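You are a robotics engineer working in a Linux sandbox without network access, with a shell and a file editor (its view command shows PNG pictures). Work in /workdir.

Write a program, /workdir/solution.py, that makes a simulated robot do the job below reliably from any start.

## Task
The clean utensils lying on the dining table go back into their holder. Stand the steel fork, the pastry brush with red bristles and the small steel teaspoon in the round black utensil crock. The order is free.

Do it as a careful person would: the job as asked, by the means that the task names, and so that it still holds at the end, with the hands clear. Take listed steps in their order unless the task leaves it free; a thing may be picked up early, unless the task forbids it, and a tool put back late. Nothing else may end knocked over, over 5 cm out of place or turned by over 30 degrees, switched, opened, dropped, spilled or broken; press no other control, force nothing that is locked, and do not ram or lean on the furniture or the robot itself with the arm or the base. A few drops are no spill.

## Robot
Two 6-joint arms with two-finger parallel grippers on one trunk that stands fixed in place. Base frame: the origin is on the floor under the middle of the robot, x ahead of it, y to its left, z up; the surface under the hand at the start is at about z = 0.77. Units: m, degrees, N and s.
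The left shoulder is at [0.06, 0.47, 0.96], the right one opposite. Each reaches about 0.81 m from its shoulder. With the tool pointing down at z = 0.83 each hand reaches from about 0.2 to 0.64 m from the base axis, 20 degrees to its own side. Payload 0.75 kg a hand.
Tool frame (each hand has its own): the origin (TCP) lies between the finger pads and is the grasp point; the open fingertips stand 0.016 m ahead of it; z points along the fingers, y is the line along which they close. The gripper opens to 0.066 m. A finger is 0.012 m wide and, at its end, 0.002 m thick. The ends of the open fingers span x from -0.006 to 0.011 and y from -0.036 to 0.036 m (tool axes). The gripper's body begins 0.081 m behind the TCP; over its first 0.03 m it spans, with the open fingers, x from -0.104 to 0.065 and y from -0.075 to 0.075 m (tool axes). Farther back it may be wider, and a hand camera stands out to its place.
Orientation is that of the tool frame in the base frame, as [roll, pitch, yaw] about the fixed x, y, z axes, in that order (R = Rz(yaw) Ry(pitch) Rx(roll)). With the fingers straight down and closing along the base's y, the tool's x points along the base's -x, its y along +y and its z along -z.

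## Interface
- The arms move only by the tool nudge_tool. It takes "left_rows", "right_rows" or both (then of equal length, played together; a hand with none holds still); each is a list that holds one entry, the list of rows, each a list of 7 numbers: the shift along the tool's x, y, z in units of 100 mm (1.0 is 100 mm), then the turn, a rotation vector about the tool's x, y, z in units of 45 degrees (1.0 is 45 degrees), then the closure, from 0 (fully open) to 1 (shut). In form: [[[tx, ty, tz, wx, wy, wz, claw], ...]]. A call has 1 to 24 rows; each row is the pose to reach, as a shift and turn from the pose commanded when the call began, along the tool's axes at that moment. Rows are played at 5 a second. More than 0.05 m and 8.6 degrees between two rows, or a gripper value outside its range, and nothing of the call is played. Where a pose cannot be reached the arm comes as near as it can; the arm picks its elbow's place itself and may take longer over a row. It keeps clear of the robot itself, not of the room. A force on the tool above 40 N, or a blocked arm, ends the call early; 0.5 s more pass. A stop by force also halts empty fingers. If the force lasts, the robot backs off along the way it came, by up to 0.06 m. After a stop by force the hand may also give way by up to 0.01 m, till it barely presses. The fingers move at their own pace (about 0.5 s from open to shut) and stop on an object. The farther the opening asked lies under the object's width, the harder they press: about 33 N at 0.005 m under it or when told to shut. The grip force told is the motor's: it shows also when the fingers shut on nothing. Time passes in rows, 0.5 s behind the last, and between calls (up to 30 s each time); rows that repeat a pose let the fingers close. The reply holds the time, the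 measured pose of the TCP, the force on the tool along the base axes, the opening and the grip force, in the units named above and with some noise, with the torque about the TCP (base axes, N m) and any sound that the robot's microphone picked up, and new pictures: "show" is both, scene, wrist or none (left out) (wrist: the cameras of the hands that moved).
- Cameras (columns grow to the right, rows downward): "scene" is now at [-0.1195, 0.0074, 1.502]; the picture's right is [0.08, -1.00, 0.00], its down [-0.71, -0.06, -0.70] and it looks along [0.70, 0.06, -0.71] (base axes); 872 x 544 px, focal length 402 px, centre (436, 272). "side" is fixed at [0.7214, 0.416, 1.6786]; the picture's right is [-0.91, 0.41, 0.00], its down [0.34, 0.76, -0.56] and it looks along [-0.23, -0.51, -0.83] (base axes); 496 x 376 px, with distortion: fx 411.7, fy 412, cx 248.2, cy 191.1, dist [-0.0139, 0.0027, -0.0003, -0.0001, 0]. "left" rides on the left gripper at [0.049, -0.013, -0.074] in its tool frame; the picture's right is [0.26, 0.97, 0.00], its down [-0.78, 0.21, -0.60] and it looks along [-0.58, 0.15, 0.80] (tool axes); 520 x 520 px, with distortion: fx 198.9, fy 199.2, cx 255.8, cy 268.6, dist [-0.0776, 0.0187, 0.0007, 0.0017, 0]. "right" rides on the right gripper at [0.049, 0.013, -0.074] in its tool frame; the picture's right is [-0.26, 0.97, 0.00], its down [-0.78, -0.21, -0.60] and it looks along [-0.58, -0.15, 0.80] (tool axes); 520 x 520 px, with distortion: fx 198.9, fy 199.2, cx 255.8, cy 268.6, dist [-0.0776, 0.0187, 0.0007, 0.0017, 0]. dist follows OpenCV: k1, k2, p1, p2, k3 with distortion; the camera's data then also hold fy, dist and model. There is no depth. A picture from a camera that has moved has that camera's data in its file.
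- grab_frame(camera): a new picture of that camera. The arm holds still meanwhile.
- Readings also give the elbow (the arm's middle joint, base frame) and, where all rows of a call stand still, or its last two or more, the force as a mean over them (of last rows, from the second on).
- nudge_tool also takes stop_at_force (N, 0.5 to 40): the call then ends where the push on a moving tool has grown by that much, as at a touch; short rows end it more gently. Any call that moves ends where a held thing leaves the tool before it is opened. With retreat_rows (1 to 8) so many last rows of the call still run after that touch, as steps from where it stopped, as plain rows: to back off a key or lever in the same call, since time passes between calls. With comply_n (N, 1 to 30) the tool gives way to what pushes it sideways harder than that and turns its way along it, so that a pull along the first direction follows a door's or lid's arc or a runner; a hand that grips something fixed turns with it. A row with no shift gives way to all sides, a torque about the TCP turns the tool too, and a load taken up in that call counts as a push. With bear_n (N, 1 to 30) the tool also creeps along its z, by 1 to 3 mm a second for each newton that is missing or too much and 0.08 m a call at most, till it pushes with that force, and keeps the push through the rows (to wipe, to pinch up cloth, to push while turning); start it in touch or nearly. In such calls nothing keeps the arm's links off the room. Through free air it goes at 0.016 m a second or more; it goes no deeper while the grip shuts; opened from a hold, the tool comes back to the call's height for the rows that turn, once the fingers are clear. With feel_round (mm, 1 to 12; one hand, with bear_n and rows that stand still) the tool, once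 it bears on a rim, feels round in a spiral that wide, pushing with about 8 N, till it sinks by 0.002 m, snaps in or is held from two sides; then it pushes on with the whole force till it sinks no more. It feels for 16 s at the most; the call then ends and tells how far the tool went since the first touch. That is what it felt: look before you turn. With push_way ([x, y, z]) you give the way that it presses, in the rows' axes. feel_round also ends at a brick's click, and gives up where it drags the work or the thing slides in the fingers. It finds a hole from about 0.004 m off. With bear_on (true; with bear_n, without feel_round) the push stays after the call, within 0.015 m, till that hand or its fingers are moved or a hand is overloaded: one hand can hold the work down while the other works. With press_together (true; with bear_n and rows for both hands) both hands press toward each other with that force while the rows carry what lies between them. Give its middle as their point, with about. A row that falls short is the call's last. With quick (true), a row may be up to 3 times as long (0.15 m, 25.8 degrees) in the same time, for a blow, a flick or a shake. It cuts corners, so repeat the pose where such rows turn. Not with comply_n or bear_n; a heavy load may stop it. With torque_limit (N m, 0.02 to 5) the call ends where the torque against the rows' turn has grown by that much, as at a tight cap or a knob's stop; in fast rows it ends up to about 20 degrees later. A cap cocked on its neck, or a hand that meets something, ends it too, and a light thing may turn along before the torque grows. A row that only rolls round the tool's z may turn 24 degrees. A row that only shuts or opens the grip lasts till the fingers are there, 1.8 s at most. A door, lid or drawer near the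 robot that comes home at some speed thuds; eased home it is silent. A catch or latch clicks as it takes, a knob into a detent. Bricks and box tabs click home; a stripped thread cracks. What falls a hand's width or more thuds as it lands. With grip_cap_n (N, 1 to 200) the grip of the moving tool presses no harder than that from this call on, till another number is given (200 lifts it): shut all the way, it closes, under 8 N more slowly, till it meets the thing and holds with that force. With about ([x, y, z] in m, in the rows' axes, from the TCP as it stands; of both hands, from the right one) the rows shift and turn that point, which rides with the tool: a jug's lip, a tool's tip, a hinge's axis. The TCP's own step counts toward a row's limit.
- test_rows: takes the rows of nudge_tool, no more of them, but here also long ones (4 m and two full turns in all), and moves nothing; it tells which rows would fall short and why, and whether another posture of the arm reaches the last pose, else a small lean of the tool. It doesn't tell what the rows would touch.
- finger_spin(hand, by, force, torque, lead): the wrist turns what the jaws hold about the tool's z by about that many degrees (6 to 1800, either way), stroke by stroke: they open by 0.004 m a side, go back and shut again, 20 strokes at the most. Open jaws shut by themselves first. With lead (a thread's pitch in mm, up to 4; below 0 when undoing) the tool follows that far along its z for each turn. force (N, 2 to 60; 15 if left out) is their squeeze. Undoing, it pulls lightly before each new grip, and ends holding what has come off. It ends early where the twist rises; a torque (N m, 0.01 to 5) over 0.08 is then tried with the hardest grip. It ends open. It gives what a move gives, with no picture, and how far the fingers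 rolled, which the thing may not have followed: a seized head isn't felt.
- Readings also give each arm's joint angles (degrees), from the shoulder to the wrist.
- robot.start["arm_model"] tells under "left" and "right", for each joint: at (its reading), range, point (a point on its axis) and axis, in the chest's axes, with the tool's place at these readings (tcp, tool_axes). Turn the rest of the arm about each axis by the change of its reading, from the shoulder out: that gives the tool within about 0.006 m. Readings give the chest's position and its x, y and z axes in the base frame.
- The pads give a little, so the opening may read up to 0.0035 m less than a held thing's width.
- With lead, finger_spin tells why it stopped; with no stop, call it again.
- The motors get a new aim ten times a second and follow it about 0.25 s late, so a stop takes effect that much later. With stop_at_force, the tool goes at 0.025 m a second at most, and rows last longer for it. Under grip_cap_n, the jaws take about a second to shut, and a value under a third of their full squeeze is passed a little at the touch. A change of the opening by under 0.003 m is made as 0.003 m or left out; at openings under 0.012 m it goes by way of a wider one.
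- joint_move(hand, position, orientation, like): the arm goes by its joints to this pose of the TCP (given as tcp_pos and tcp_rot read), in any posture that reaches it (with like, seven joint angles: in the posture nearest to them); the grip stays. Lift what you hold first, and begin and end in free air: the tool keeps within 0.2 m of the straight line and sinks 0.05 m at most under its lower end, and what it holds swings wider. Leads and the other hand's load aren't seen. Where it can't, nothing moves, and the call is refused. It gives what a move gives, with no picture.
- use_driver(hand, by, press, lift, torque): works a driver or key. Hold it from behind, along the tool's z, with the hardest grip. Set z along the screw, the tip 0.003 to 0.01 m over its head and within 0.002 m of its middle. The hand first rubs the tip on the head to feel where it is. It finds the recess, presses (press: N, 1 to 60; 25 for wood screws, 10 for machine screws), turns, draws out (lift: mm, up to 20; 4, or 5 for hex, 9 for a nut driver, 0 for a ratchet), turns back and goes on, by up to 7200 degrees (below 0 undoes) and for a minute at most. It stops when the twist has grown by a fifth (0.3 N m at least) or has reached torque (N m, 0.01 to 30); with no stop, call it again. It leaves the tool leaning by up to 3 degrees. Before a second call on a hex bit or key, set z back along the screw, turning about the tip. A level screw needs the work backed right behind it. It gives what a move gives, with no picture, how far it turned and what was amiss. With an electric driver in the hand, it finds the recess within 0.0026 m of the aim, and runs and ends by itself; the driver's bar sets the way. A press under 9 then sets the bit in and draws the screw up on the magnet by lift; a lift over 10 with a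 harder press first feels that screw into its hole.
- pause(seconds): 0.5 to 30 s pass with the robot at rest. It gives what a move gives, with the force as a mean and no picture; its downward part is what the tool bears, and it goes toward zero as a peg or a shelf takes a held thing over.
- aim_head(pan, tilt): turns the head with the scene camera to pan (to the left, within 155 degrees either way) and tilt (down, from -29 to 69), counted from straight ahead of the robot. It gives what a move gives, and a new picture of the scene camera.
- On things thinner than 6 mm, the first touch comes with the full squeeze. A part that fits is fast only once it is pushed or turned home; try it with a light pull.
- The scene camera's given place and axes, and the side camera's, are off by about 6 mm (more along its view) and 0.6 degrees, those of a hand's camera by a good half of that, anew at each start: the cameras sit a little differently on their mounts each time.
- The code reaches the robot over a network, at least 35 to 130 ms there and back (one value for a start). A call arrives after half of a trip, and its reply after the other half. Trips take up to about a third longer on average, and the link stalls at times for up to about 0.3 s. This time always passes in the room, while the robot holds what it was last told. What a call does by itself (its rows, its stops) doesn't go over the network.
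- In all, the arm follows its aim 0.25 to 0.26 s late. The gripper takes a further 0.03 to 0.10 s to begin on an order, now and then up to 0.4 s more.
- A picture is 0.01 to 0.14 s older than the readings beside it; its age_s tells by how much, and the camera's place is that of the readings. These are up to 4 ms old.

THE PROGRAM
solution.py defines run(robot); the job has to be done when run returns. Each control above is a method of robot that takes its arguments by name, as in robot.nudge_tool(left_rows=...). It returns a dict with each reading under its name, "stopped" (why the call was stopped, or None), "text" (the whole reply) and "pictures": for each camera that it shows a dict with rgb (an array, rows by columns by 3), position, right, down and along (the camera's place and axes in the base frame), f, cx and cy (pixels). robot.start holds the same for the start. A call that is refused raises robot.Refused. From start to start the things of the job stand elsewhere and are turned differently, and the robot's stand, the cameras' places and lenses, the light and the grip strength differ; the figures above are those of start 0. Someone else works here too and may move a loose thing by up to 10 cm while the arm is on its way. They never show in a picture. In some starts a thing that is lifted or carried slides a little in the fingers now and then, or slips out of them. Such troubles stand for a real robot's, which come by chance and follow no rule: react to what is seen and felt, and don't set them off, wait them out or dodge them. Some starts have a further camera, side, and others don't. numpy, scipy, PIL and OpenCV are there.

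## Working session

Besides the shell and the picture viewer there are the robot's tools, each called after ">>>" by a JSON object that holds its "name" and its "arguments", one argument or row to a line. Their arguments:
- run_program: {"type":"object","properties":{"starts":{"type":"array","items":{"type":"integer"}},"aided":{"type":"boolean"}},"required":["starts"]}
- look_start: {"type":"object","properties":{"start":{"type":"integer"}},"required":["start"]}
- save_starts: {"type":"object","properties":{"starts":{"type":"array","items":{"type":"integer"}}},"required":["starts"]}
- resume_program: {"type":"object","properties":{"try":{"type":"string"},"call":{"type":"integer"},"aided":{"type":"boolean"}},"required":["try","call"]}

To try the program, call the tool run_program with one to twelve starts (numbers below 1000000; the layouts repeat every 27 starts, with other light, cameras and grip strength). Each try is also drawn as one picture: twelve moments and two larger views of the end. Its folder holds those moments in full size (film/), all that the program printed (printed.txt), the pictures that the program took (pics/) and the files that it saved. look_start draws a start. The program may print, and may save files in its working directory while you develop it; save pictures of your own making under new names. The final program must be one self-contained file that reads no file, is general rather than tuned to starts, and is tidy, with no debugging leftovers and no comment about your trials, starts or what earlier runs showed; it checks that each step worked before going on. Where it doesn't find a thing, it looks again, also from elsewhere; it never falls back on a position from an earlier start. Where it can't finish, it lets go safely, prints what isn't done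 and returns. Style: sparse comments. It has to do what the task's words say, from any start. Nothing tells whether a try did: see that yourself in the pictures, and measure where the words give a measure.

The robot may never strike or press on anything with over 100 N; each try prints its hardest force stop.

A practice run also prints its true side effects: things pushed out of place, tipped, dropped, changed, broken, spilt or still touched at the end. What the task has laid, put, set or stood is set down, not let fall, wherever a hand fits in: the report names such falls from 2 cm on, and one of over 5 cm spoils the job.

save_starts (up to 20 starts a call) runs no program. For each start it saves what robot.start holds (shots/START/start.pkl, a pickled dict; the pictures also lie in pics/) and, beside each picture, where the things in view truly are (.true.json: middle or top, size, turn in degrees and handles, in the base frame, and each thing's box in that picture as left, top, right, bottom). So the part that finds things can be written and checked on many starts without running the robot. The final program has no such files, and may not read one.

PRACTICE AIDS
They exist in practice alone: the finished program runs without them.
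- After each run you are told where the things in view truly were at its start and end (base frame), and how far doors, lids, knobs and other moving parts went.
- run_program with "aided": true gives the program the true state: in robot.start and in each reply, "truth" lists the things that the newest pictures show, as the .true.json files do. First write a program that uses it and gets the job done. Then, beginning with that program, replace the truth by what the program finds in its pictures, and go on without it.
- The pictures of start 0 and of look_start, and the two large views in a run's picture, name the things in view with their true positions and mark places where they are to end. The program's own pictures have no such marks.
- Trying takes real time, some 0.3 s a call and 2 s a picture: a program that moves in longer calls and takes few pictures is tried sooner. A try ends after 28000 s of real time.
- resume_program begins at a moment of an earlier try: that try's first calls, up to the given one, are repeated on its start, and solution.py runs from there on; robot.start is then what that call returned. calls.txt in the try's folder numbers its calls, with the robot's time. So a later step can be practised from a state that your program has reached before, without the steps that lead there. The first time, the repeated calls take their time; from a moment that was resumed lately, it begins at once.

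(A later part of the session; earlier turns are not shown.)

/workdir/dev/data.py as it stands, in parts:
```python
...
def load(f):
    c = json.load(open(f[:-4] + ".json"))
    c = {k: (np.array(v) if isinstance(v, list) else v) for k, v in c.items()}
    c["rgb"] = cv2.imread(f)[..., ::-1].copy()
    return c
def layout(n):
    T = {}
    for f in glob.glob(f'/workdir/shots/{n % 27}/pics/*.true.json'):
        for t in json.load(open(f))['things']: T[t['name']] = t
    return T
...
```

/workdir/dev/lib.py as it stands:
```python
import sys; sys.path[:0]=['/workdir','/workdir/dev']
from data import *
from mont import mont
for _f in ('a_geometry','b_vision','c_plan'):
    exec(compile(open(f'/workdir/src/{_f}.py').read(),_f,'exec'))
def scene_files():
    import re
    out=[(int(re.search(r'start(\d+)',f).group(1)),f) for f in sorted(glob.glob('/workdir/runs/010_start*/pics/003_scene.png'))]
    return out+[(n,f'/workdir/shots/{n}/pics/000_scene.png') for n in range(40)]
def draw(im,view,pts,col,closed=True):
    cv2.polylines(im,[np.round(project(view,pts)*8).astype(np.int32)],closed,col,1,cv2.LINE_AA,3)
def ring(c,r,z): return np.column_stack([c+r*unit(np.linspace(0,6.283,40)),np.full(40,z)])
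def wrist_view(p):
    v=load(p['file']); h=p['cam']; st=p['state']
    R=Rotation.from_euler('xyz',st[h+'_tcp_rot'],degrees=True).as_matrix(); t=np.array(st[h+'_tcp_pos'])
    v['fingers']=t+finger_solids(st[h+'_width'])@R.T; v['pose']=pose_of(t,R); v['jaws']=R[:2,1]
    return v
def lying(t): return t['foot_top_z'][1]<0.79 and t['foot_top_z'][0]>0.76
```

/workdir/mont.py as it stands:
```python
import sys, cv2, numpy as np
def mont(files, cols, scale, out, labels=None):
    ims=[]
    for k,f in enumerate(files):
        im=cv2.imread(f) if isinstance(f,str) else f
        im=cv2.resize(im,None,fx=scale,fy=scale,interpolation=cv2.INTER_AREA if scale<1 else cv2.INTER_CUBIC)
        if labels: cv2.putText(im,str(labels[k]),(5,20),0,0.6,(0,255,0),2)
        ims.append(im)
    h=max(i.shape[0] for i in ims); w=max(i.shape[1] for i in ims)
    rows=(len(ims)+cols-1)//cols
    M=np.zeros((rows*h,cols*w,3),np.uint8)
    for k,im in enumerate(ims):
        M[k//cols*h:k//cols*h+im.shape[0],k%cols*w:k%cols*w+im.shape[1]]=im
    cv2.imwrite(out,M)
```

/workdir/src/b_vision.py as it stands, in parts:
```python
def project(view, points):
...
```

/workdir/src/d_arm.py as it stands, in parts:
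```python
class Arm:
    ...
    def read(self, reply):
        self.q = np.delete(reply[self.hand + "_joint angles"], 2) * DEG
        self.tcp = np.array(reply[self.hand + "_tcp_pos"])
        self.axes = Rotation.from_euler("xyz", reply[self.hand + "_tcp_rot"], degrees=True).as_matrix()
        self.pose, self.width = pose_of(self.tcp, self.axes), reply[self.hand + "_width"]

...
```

View /workdir/runs/057_start820/film.png

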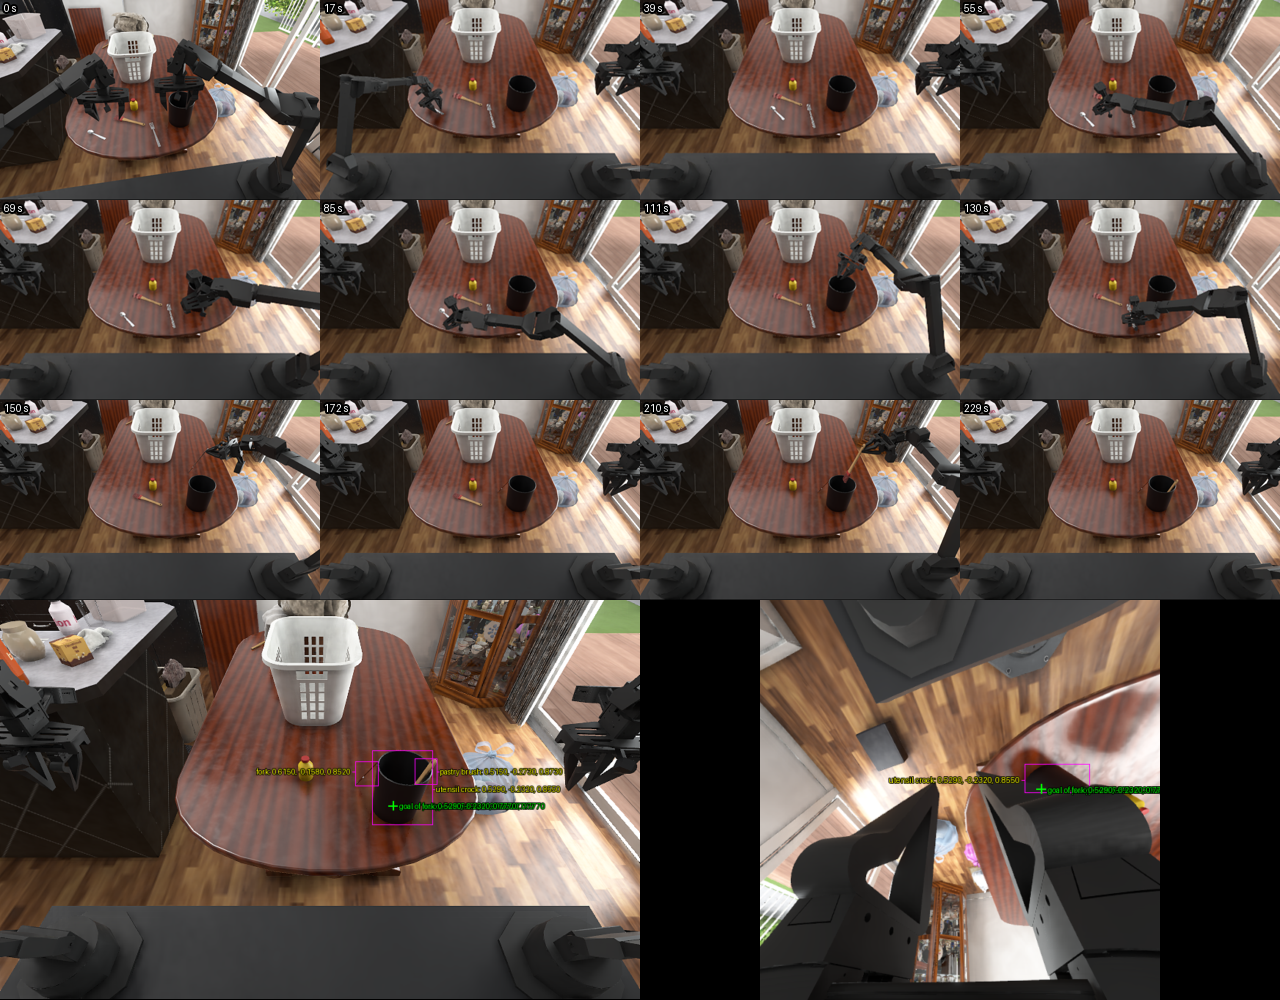

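View /workdir/runs/057_start822/film.png

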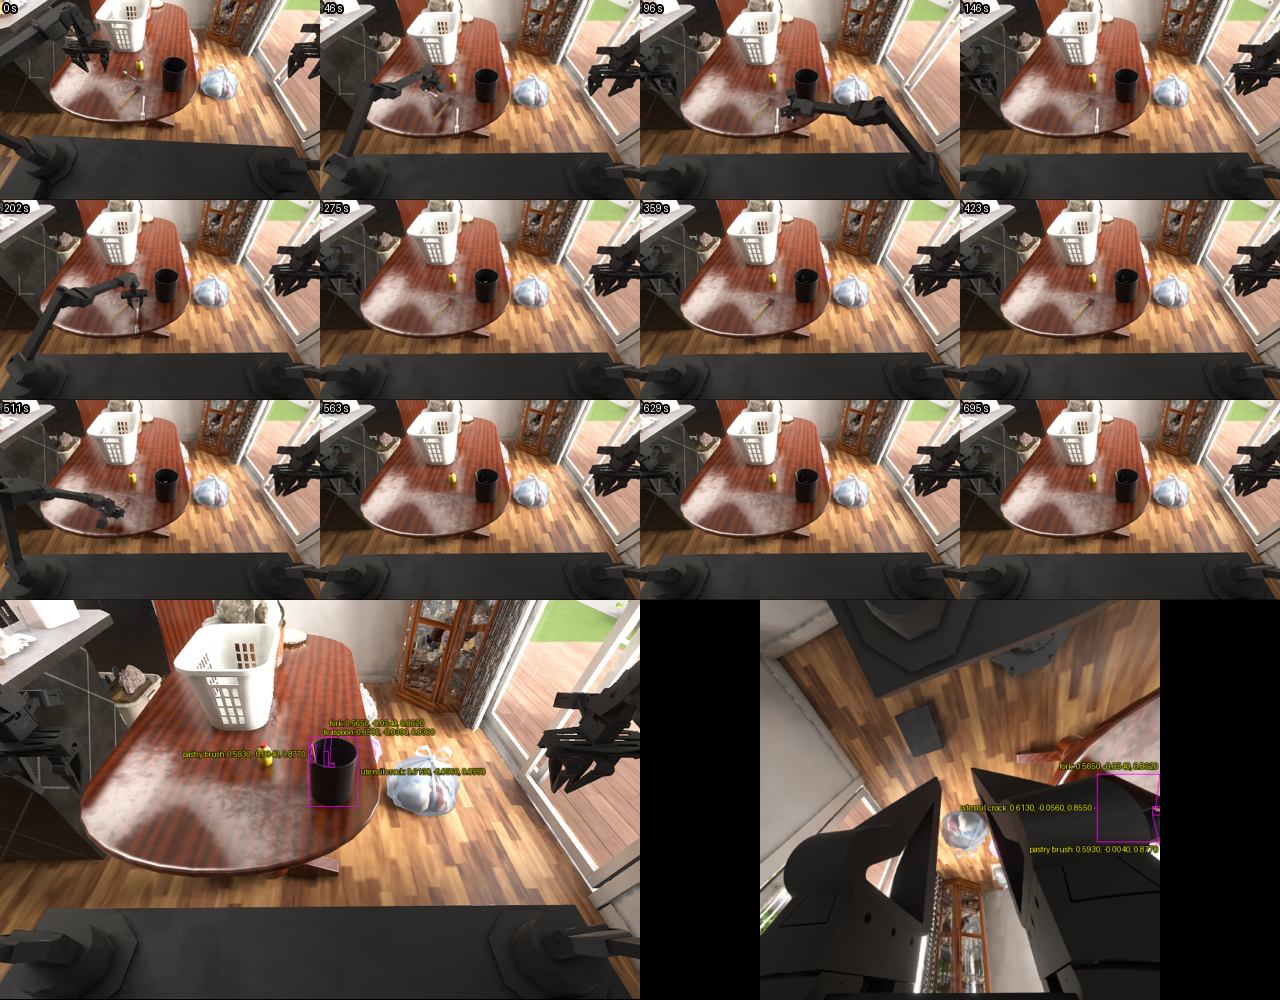

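```bash
cd /workdir && cat runs/057_start820/calls.txt | tr '\n' ';'; echo; ls runs/057_start820/pics | grep png | tr '\n' ' '; cat tmp/mm.py; cat build.sh clean.sh; ls dev
```

```text
1 1.8 s joint_move;2 3.6 s joint_move;3 4.8 s aim_head;4 11.5 s nudge_tool;5 11.6 s grab_frame;6 14.3 s nudge_tool;7 14.4 s grab_frame;8 15.8 s nudge_tool;9 17.1 s nudge_tool;10 18.4 s nudge_tool;11 19.6 s nudge_tool;12 20.5 s nudge_tool;13 20.6 s grab_frame;14 22.1 s nudge_tool;15 24.1 s nudge_tool;16 27.2 s nudge_tool;17 29.6 s nudge_tool;18 30.7 s nudge_tool;19 31.7 s nudge_tool;20 33.1 s nudge_tool;21 35.2 s nudge_tool;22 39.5 s nudge_tool;23 40.2 s joint_move;24 41.3 s aim_head;25 48.8 s nudge_tool;26 48.9 s grab_frame;27 51.8 s nudge_tool;28 51.9 s grab_frame;29 53.3 s nudge_tool;30 55.3 s nudge_tool;31 60.7 s nudge_tool;32 61.5 s joint_move;33 62.6 s aim_head;34 68.8 s nudge_tool;35 72.1 s nudge_tool;36 72.2 s grab_frame;37 75.0 s nudge_tool;38 75.0 s grab_frame;39 76.5 s nudge_tool;40 77.8 s nudge_tool;41 79.0 s nudge_tool;42 80.2 s nudge_tool;43 81.3 s nudge_tool;44 81.4 s grab_frame;45 83.2 s nudge_tool;46 85.4 s nudge_tool;47 89.7 s nudge_tool;48 93.9 s nudge_tool;49 98.1 s nudge_tool;50 98.1 s grab_frame;51 101.3 s nudge_tool;52 101.4 s grab_frame;53 104.1 s nudge_tool;54 104.2 s grab_frame;55 106.3 s nudge_tool;56 107.7 s nudge_tool;57 110.9 s nudge_tool;58 115.1 s nudge_tool;59 115.9 s joint_move;60 116.9 s aim_head;61 123.5 s nudge_tool;62 123.6 s grab_frame;63 126.4 s nudge_tool;64 126.5 s grab_frame;65 127.9 s nudge_tool;66 129.3 s nudge_tool;67 130.4 s nudge_tool;68 131.4 s nudge_tool;69 131.5 s grab_frame;70 133.1 s nudge_tool;71 135.0 s nudge_tool;72 140.2 s nudge_tool;73 144.9 s nudge_tool;74 149.7 s nudge_tool;75 149.8 s grab_frame;76 153.0 s nudge_tool;77 153.1 s grab_frame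;78 153.3 s grab_frame;79 155.1 s nudge_tool;80 155.2 s grab_frame;81 157.5 s nudge_tool;82 159.2 s nudge_tool;83 162.4 s nudge_tool;84 166.2 s nudge_tool;85 170.0 s nudge_tool;86 170.8 s joint_move;87 171.9 s aim_head;88 179.9 s nudge_tool;89 179.9 s grab_frame;90 182.8 s nudge_tool;91 182.8 s grab_frame;92 184.8 s nudge_tool;93 187.2 s nudge_tool;94 188.4 s nudge_tool;95 189.3 s nudge_tool;96 189.4 s grab_frame;97 191.1 s nudge_tool;98 193.3 s nudge_tool;99 199.0 s nudge_tool;100 204.4 s nudge_tool;101 209.8 s nudge_tool;102 209.8 s grab_frame;103 212.9 s nudge_tool;104 212.9 s grab_frame;105 215.0 s nudge_tool;106 215.1 s grab_frame;107 217.5 s nudge_tool;108 218.8 s nudge_tool;109 221.8 s nudge_tool;110 227.0 s nudge_tool;111 227.8 s joint_move;112 228.9 s aim_head;
000_left.png 000_right.png 000_scene.png 000_side.png 003_scene.png 006_left.png 008_left.png 015_left.png 030_scene.png 033_right.png 035_right.png 042_scene.png 046_right.png 049_right.png 056_right.png 064_scene.png 066_right.png 069_right.png 076_scene.png 079_right.png 081_right.png 087_right.png 095_scene.png 097_right.png 098_scene.png 100_right.png 108_scene.png 110_right.png 113_right.png 118_right.png 126_scene.png 128_right.png 130_right.png 137_scene.png import sys,glob,cv2,numpy as np,os
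run=sys.argv[1]; a,b=map(int,sys.argv[2:4]); cols=int(sys.argv[4]) if len(sys.argv)>4 else 4
ims=[]
for f in sorted(glob.glob(f'runs/{run}/pics/*.png')):
    n,cam=os.path.basename(f)[:-4].split('_')
    if a<=int(n)<=b:
        im=cv2.imread(f)
        if cam=='scene': im=im[60:400,280:620]
        im=cv2.resize(im,(400,400),interpolation=cv2.INTER_AREA)
        cv2.putText(im,n+cam,(5,20),0,0.7,(0,255,255),2); ims.append(im)
while len(ims)%cols: ims.append(np.zeros_like(ims[0]))
cv2.imwrite('tmp/m.png',np.vstack([np.hstack(ims[i:i+cols]) for i in range(0,len(ims),cols)]))
#!/bin/sh
cd /workdir
cat src/a_geometry.py src/b_vision.py src/c_plan.py src/d_arm.py src/e_job.py > solution.py
for f in "$@"; do cat dev/$f.py >> solution.py; done
python3 -m py_compile solution.py && wc -l solution.py
#!/bin/sh
cd /workdir
cat src/a_geometry.py src/b_vision.py src/c_plan.py src/d_arm.py src/e_job.py | grep -v '^ *note(\|^ *debug_look(' > solution.py
python3 -m py_compile solution.py && wc -l solution.py
aided.py
cam.py
data.py
e1.py
e10.py
e11.py
e12.py
e13.py
e14.py
e15.py
e16.py
e2.py
e3.py
e4.py
e5.py
e6.py
e7.py
e8.py
e9.py
ed.py
explib.py
explib2.py
harness.py
held.py
hist.py
j.py
kin.py
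land.py
lib.py
rimset.py
rooms.pkl
tr.sh
v.sh
x1.py
```

```bash
cd /workdir && python3 - <<'E'
import cv2,numpy as np
r='runs/057_start820/pics/'
ims=[]
for n in ['079_right','081_right','087_right','095_scene','097_right','098_scene','100_right','108_scene']:
    im=cv2.imread(r+n+'.png')
    if 'scene' in n: im=im[20:320,400:700]
    im=cv2.resize(im,(480,480),interpolation=cv2.INTER_CUBIC)
    cv2.putText(im,n,(5,20),0,0.7,(0,255,255),2); ims.append(im)
cv2.imwrite('tmp/m.png',np.vstack([np.hstack(ims[:4]),np.hstack(ims[4:])]))
E
cat dev/harness.py
```

```text
import pickle, time, traceback
_TRACE = open("trace.txt", "w")
_LOG = []


def trace(*a):
    print(*a, file=_TRACE, flush=True)


def note(what, *a):
    def f(x):
        if isinstance(x, dict): return "{" + " ".join(k[:2] + f(v) for k, v in x.items()) + "}"
        if isinstance(x, Lying): return "(%.3f %.3f y%.0f s%.2f)" % (*x.middle, wrap(x.yaw) / DEG, x.score)
        if isinstance(x, Hold): return "%s in%.1f b%.0f" % (x.name[:2], x.inset * 1000, x.angle / DEG)
        if isinstance(x, Grasp): return "%s c%.1f %s %s op%.0f sl%.0f" % (x.hand[0], x.cost, f(x.pose), f(x.hold), x.opening * 1000, x.slack * 1000)
        if isinstance(x, Release): return "c%.1f %s foot%s head%s" % (x.cost, f(x.pose), np.round(x.foot * 1000), np.round(x.upper * 1000))
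        if isinstance(x, (Plan, Rake)): return " ".join(map(f, x))
        if isinstance(x, np.ndarray) and len(x) == 6: return "[%.4f %.4f %.4f h%.0f t%.0f]" % (*x[:3], *wrap(x[3:5]) / DEG)
        if isinstance(x, np.ndarray): return str(np.round(x, 4))
        if isinstance(x, (float, np.floating)): return "%.4f" % x
        return str(x)
    _LOG[-1].setdefault("data", {})[what] = [_plain(x) for x in a]
    trace("#", what, *map(f, a))


def debug_look(arm):
    arm.look()


def _plain(x):
    if isinstance(x, tuple) and hasattr(x, "_fields"): return {k: _plain(v) for k, v in x._asdict().items()}
    if isinstance(x, dict): return {k: _plain(v) for k, v in x.items()}
    return x


class _Proxy:
    Refused = None

    def __init__(self, robot):
        self._r, self.start, self.Refused, self.n = robot, robot.start, robot.Refused, 0
        self.job = None

    def __getattr__(self, name):
        def call(**kw):
            t = time.time()
            r = getattr(self._r, name)(**kw)
            self.n += 1
            stack = [f.name for f in traceback.extract_stack()[:-1]]
            where = ">".join(stack[stack.index("run") + 1:]) if "run" in stack else ""
            where = where.replace("run>", "").replace(">sweep>play", "").replace(">_logged_move>follow", "").replace(">play", "").replace("step>", "")
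            arms = {h: dict(aim=a.aim, way=a.way.copy(), bias=a.bias.copy(), opening=a.opening) for h, a in _JOB[0].arms.items()}
            for v in r.get("pictures", {}).values():
                v["truth"] = r.get("truth")
            _LOG.append(dict(n=self.n, name=name, where=where, kw=kw, arms=arms, todo=list(_JOB[0].todo), reply={k: v for k, v in r.items() if k != "pictures"}))
            hand = "left" if "left_rows" in kw else "right" if "right_rows" in kw else kw.get("hand")
            if hand:
                R = Rotation.from_euler("xyz", r[hand + "_tcp_rot"], degrees=True).as_matrix()
                p = pose_of(np.array(r[hand + "_tcp_pos"]), R)
                trace(self.n, where, hand[0], "t%.0f" % r["clock"], "rows", len(kw.get(hand + "_rows", [[]])[0]), "[%.4f %.4f %.4f] h%.0f t%.1f l%.1f" % (*p[:3], *p[3:] / DEG),
                      "F%.0f" % norm(np.array(r[hand + "_wrist_force"])), "w%.4f g%.0f" % (r[hand + "_width"], r[hand + "_grip_force"]),
                      r["stopped"] or "", r.get("sound", ""), "%.1fs" % (time.time() - t))
            else:
                T = r.get("truth") or []
                T = T["things"] if isinstance(T, dict) else T
                trace(self.n, where, name, kw, "; ".join("%s %s y%.0f z%s" % (x["name"][:2], x["centre"], x["yaw"], x["foot_top_z"]) for x in T if x["name"] in _JOB[0].todo[:1] or (x["name"] in KINDS and x["centre"][2] > 0.79)), "%.1fs" % (time.time() - t))
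            return r
        return call


_JOB, _run, _init, _move = [], run, Job.__init__, Arm.follow


def _job_init(self, robot):
    _init(self, robot)
    _JOB.append(self)


def _logged_move(self, knots, *a, **k):
    _move(self, knots, *a, **k)
    q = knots[-1]
    e = (self.pose - pose_of(*forward(self.hand, q)[:2]))
    _LOG[-1].update(goal=q, end_aim=self.aim, hand=self.hand)
    trace("      miss mm", np.round(e[:3] * 1000, 1), "deg", np.round(wrap(e[3:]) / DEG, 1))


Job.__init__, Arm.follow = _job_init, _logged_move


def run(robot):
    try:
        _run(_Proxy(robot))
    finally:
        pickle.dump(_LOG, open("log.pkl", "wb"))
```

View /workdir/tmp/m.png

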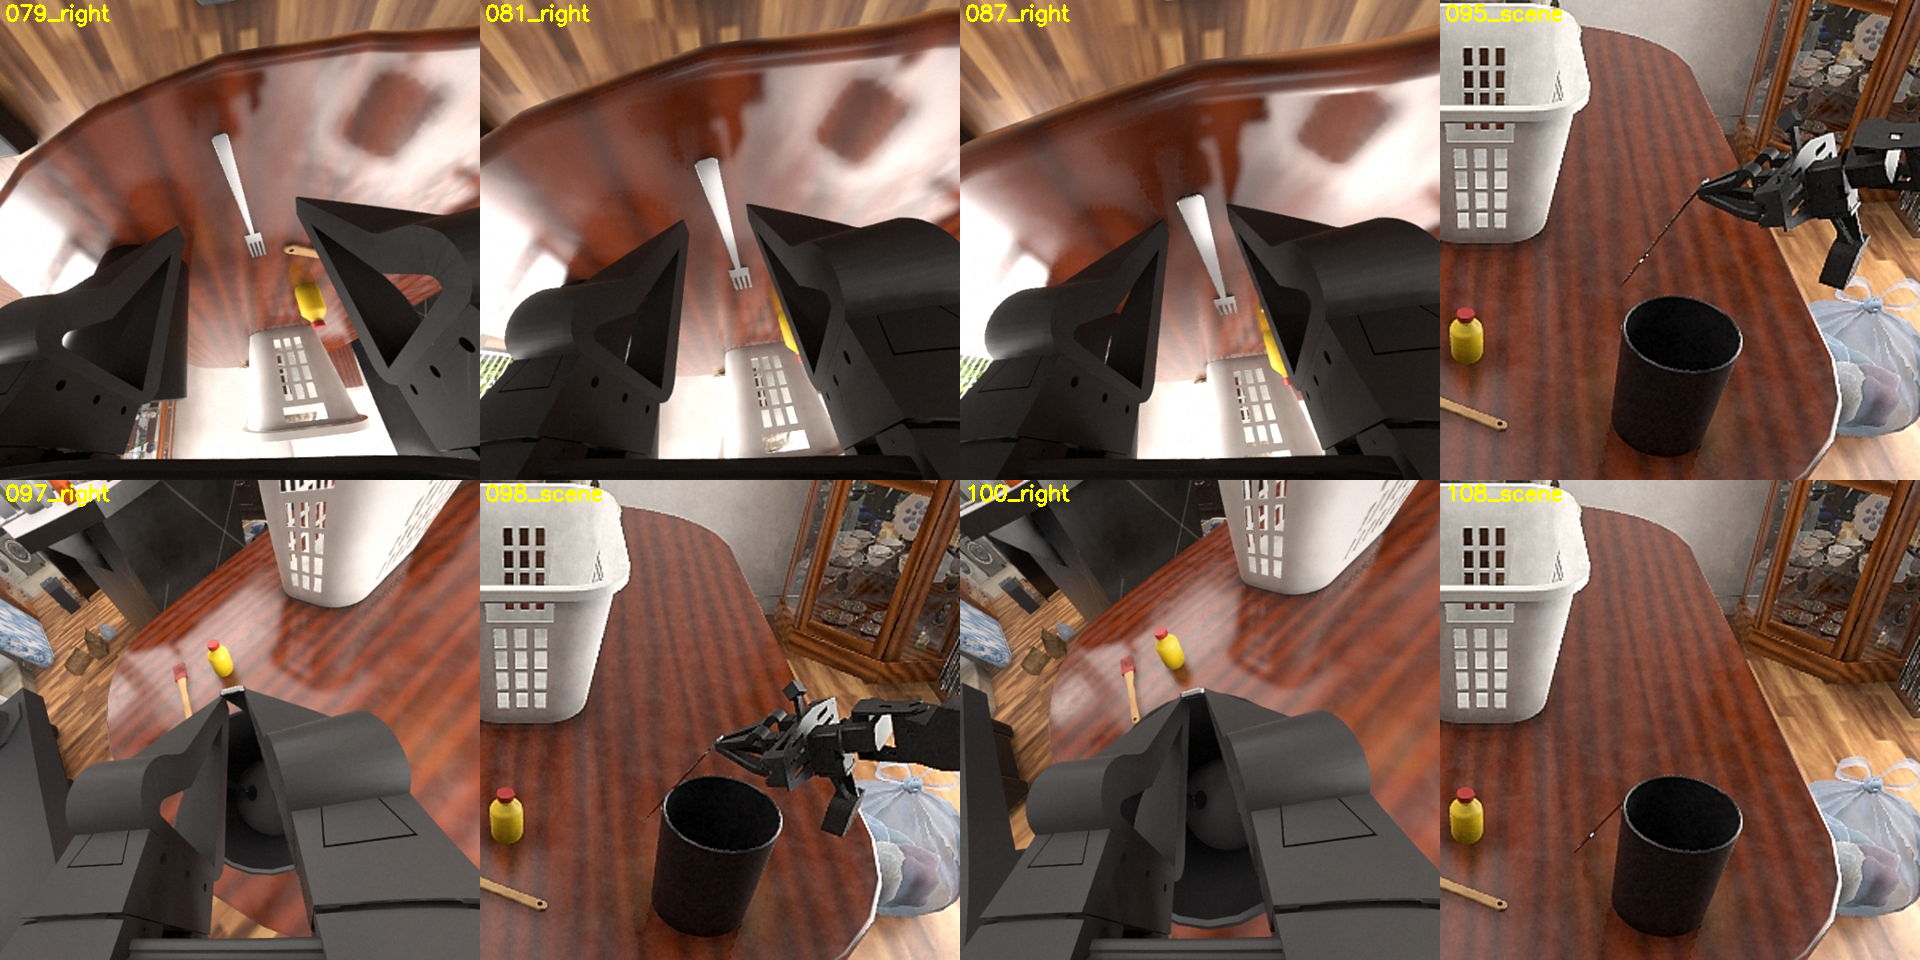

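```bash
cd /workdir && cat dev/held.py; echo ------; cat dev/data.py | head -60; ls runs | awk -F_ '{print $1}' | uniq -c | tr '\n' ' '; ls runs/*/log.pkl | wc -l; nproc; grep -n "note(\|debug_look(" src/*.py
```

```text
"""planned vs true slant / foot at release"""
import sys,pickle
exec(open('/workdir/dev/lib.py').read())
for r in sys.argv[1:]:
    L=pickle.load(open(r+'/log.pkl','rb')); rel=None; crock=None; st=None; est=None; sc=None
    for e in L:
        T=e['reply'].get('truth') or []; T=T['things'] if isinstance(T,dict) else T; T={t['name']:t for t in T}
        if 'utensil crock' in T: crock=np.array(T['utensil crock']['centre'][:2])
        d=e.get('data',{})
        if 'survey' in d: sc=d['survey'][0]
        if 'plan' in d or 'survey' in d: est=(np.array([*sc,RIM]),0)
        if 'rim' in d and d['rim'][0] is not None: est=(d['rim'][0],est[1]+1)
        if 'release' in d: rel,hold=d['release']
        if 'right_tcp_pos' in e['reply']: st=e['reply']
        if e['where'].endswith('debug_look>look') and rel is not None and e['name']=='grab_frame':
            h=e['kw']['camera']; n=hold['name']
            if n not in T: print(r[-8:],n,'not in truth'); rel=None; continue
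            t=T[n]; p=pose_of(np.array(st[h+'_tcp_pos']),Rotation.from_euler('xyz',st[h+'_tcp_rot'],degrees=True).as_matrix())
            K=KINDS[n]; a_=hold['angle']; D=tool_axes(p)@[-np.sin(a_),0,np.cos(a_)]; s=p[4]+a_
            mid=p[:2]+D[:2]*(K.length/2-hold['inset'])
            u=rel['head']-rel['foot']; u/=norm(u); v=np.array([-u[1],u[0]])
            c=est[0][:2] if est[1]>0.3 else sc
            a=mid-c; b=np.array(t['centre'][:2])-crock
            print(r[-8:],n[:2],'b%4.0f slant %4.0f true(sign by b) %4.0f'%(hold['angle']/DEG,s/DEG,np.sign(hold['angle'])*(90-t['tilt'])),'mid plan %.3f true %.3f lat err %.3f'%(a@u,b@u,(b-a)@v),'foot z plan %.3f true %.3f'%(p[2]+D[2]*(K.length-hold['inset']),t['foot_top_z'][0]),'rims %d z%.3f'%(est[1],est[0][2]),'wrist-true',np.round((est[0][:2]-crock)*1000),'scene-true',np.round((sc-crock)*1000))
            rel=None
------
import json, glob, pickle, cv2, numpy as np
def load(f):
    c = json.load(open(f[:-4] + ".json"))
    c = {k: (np.array(v) if isinstance(v, list) else v) for k, v in c.items()}
    c["rgb"] = cv2.imread(f)[..., ::-1].copy()
    return c
def layout(n):
    T = {}
    for f in glob.glob(f'/workdir/shots/{n % 27}/pics/*.true.json'):
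        for t in json.load(open(f))['things']: T[t['name']] = t
    return T
def run_pictures(run):
    """(log entry, file, last truth dict) for each picture the program took."""
    import os
    L = pickle.load(open(run + '/log.pkl', 'rb'))
    files = sorted(f for f in glob.glob(run + '/pics/*.png') if not os.path.basename(f).startswith('000'))
    shots = [e for e in L if e['name'] in ('grab_frame', 'aim_head')]
    out = []
    if len(files) > len(shots): files = files[-len(shots):]
    for e, f in zip(shots, files):
        cam = e['kw'].get('camera', 'scene')
        assert f.endswith(cam + '.png'), (f, cam)
        T = e['reply'].get('truth') or []
        T = T['things'] if isinstance(T, dict) else T
        prev = [x for x in L[:e['n']] if 'left_tcp_pos' in x['reply']]
        out.append(dict(e, file=f, cam=cam, truth={t['name']: t for t in T}, state=prev[-1]['reply'] if prev else None))
    return out
      1 003       1 004       1 005       1 006       1 007       1 008       1 009      12 010       1 011       1 012       8 013       4 014       6 015       8 016       1 017       1 018       1 019       1 020       1 021       1 022       1 023       8 024       1 025       1 026       1 027       1 028      12 029      12 030      12 031      12 032      12 033      12 034       1 035      12 036       1 037      12 038       6 039      12 040      12 041       1 042       1 043       1 044       1 045       1 046       6 047       4 048       2 049       4 050      12 051       1 052       1 053       1 054      10 055      12 056      12 057       3 058 189
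2
src/d_arm.py:24:        note("mount", MOUNT_ERRORS[self.mount_scores.argmax()] * 1000)
src/e_job.py:43:        note("survey", room.crock, room.lying, score)
src/e_job.py:56:            note("search", spot, found)
src/e_job.py:69:        note("sight", seen)
src/e_job.py:79:        note("closely", best)
src/e_job.py:118:        note("refit", best)
src/e_job.py:138:            note("touch", ahead, aside, arm.pose[2] - goal[2])
src/e_job.py:182:        note("fetch", rake, arm.load.hold)
src/e_job.py:187:        debug_look(arm)
src/e_job.py:190:        debug_look(arm)
src/e_job.py:200:        note("crock", crock, score)
src/e_job.py:211:        note("release", way, arm.load.hold)
src/e_job.py:230:                note("rim", rim)
src/e_job.py:251:            debug_look(arm)
src/e_job.py:268:        note("plan", step and step._replace(**{"angles": None} if isinstance(step, Plan) else {}))
```

```bash
cd /workdir && cat > tmp/heldset.py <<'E'
import glob,os,json,cv2,numpy as np,sys
def held(run):
    calls=[l.split() for l in open(run+'/calls.txt')]
    shots=[c for c in calls if c[3] in('grab_frame','aim_head')]
    files=sorted(f for f in glob.glob(run+'/pics/*.png') if not os.path.basename(f).startswith('000'))
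    if len(files)!=len(shots): return []
    out=[]
    for i,(c,f) in enumerate(zip(shots,files)):
        if c[3]=='grab_frame' and f.endswith('scene.png') and i+1<len(files) and not files[i+1].endswith('scene.png') and int(c[0])-int(shots[i-1][0])>2:
            prev=[g for d,g in zip(shots[:i],files[:i]) if d[3]=='aim_head'][-1]
            out.append((prev,f,files[i+1]))
    return out
if __name__=='__main__':
    S=[h for r in sorted(glob.glob('runs/05[678]_*')) for h in held(r)]
    print(len(S))
    a,b=map(int,sys.argv[1:3])
    ims=[]
    for p,s,h in S[a:b]:
        im=cv2.imread(h)[110:470,150:370] if 'right' in h else cv2.imread(h)[110:470,140:360]
        im=(255*(im/255.)**0.7).astype(np.uint8)
        cv2.putText(im,h.split('/')[1][-3:]+' '+os.path.basename(h)[:5],(5,15),0,0.5,(0,255,255),1); ims.append(im)
    cols=9
    while len(ims)%cols: ims.append(np.zeros_like(ims[0]))
    cv2.imwrite('tmp/m.png',np.vstack([np.hstack(ims[i:i+cols]) for i in range(0,len(ims),cols)]))
E
python3 tmp/heldset.py 45 81
```

```text
82
```

View /workdir/tmp/m.png

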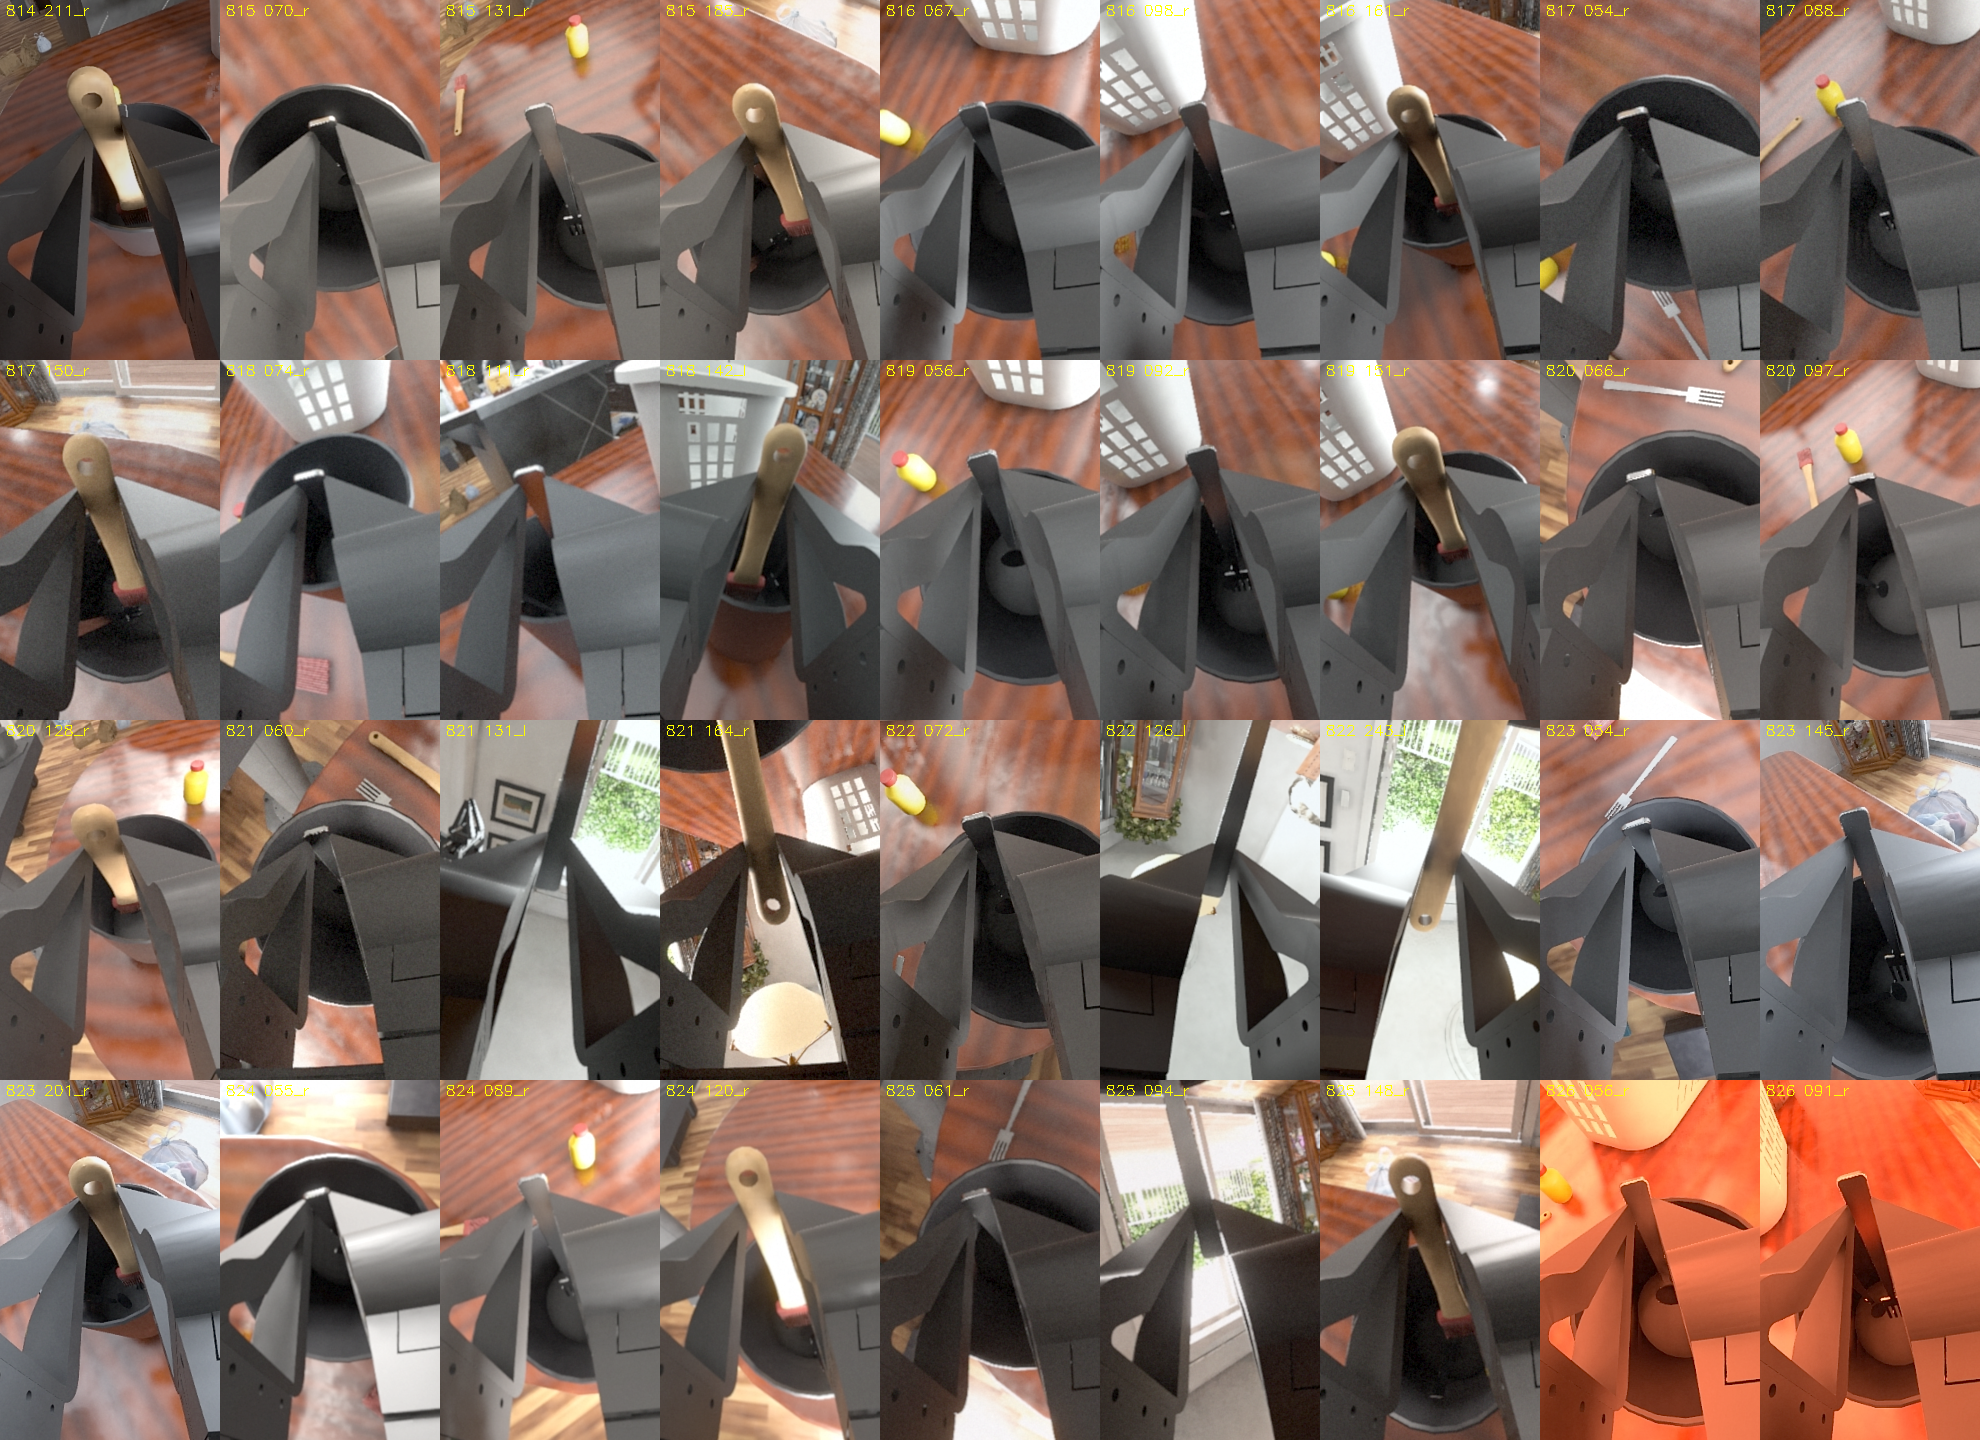

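```bash
cd /workdir && cat > tmp/sceneset.py <<'E'
exec(open('/workdir/tmp/heldset.py').read().split("if __name__")[0])
exec(open('/workdir/dev/lib.py').read())
exec(open('/workdir/dev/data.py').read())
S=[h for r in sorted(glob.glob('runs/05[678]_*')) for h in held(r)]
a,b=map(int,sys.argv[1:3])
ims=[]
for p,s,h in S[a:b]:
    v0,v=load(p),load(s)
    n=int(s.split('/')[1][-3:]); c=layout(n)['utensil crock']['centre']
    u=project(v,np.array([c[0],c[1],1.02])).astype(int)
    sl=np.s_[max(u[1]-70,0):max(u[1]-70,0)+130,u[0]-55:u[0]+55]
    A=v['rgb'][sl][...,::-1]; d=np.clip(128+2*(v['rgb'][sl].astype(int)-v0['rgb'][sl]),0,255).astype(np.uint8)[...,::-1]
    im=cv2.resize(np.hstack([A,d]),None,fx=1.8,fy=1.8,interpolation=cv2.INTER_CUBIC)
    cv2.putText(im,s.split('/')[1][-3:]+' '+os.path.basename(h)[:5],(5,15),0,0.5,(0,255,255),1); ims.append(im)
cols=5
while len(ims)%cols: ims.append(np.zeros_like(ims[0]))
cv2.imwrite('tmp/m.png',np.vstack([np.hstack(ims[i:i+cols]) for i in range(0,len(ims),cols)]))
E
cat dev/lib.py; python3 tmp/sceneset.py 46 76
```

```text
import sys; sys.path[:0]=['/workdir','/workdir/dev']
from data import *
from mont import mont
for _f in ('a_geometry','b_vision','c_plan'):
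    exec(compile(open(f'/workdir/src/{_f}.py').read(),_f,'exec'))
def scene_files():
    import re
    out=[(int(re.search(r'start(\d+)',f).group(1)),f) for f in sorted(glob.glob('/workdir/runs/010_start*/pics/003_scene.png'))]
    return out+[(n,f'/workdir/shots/{n}/pics/000_scene.png') for n in range(40)]
def draw(im,view,pts,col,closed=True):
    cv2.polylines(im,[np.round(project(view,pts)*8).astype(np.int32)],closed,col,1,cv2.LINE_AA,3)
def ring(c,r,z): return np.column_stack([c+r*unit(np.linspace(0,6.283,40)),np.full(40,z)])
def wrist_view(p):
    v=load(p['file']); h=p['cam']; st=p['state']
    R=Rotation.from_euler('xyz',st[h+'_tcp_rot'],degrees=True).as_matrix(); t=np.array(st[h+'_tcp_pos'])
    v['fingers']=t+finger_solids(st[h+'_width'])@R.T; v['pose']=pose_of(t,R); v['jaws']=R[:2,1]
    return v
def lying(t): return t['foot_top_z'][1]<0.79 and t['foot_top_z'][0]>0.76
```

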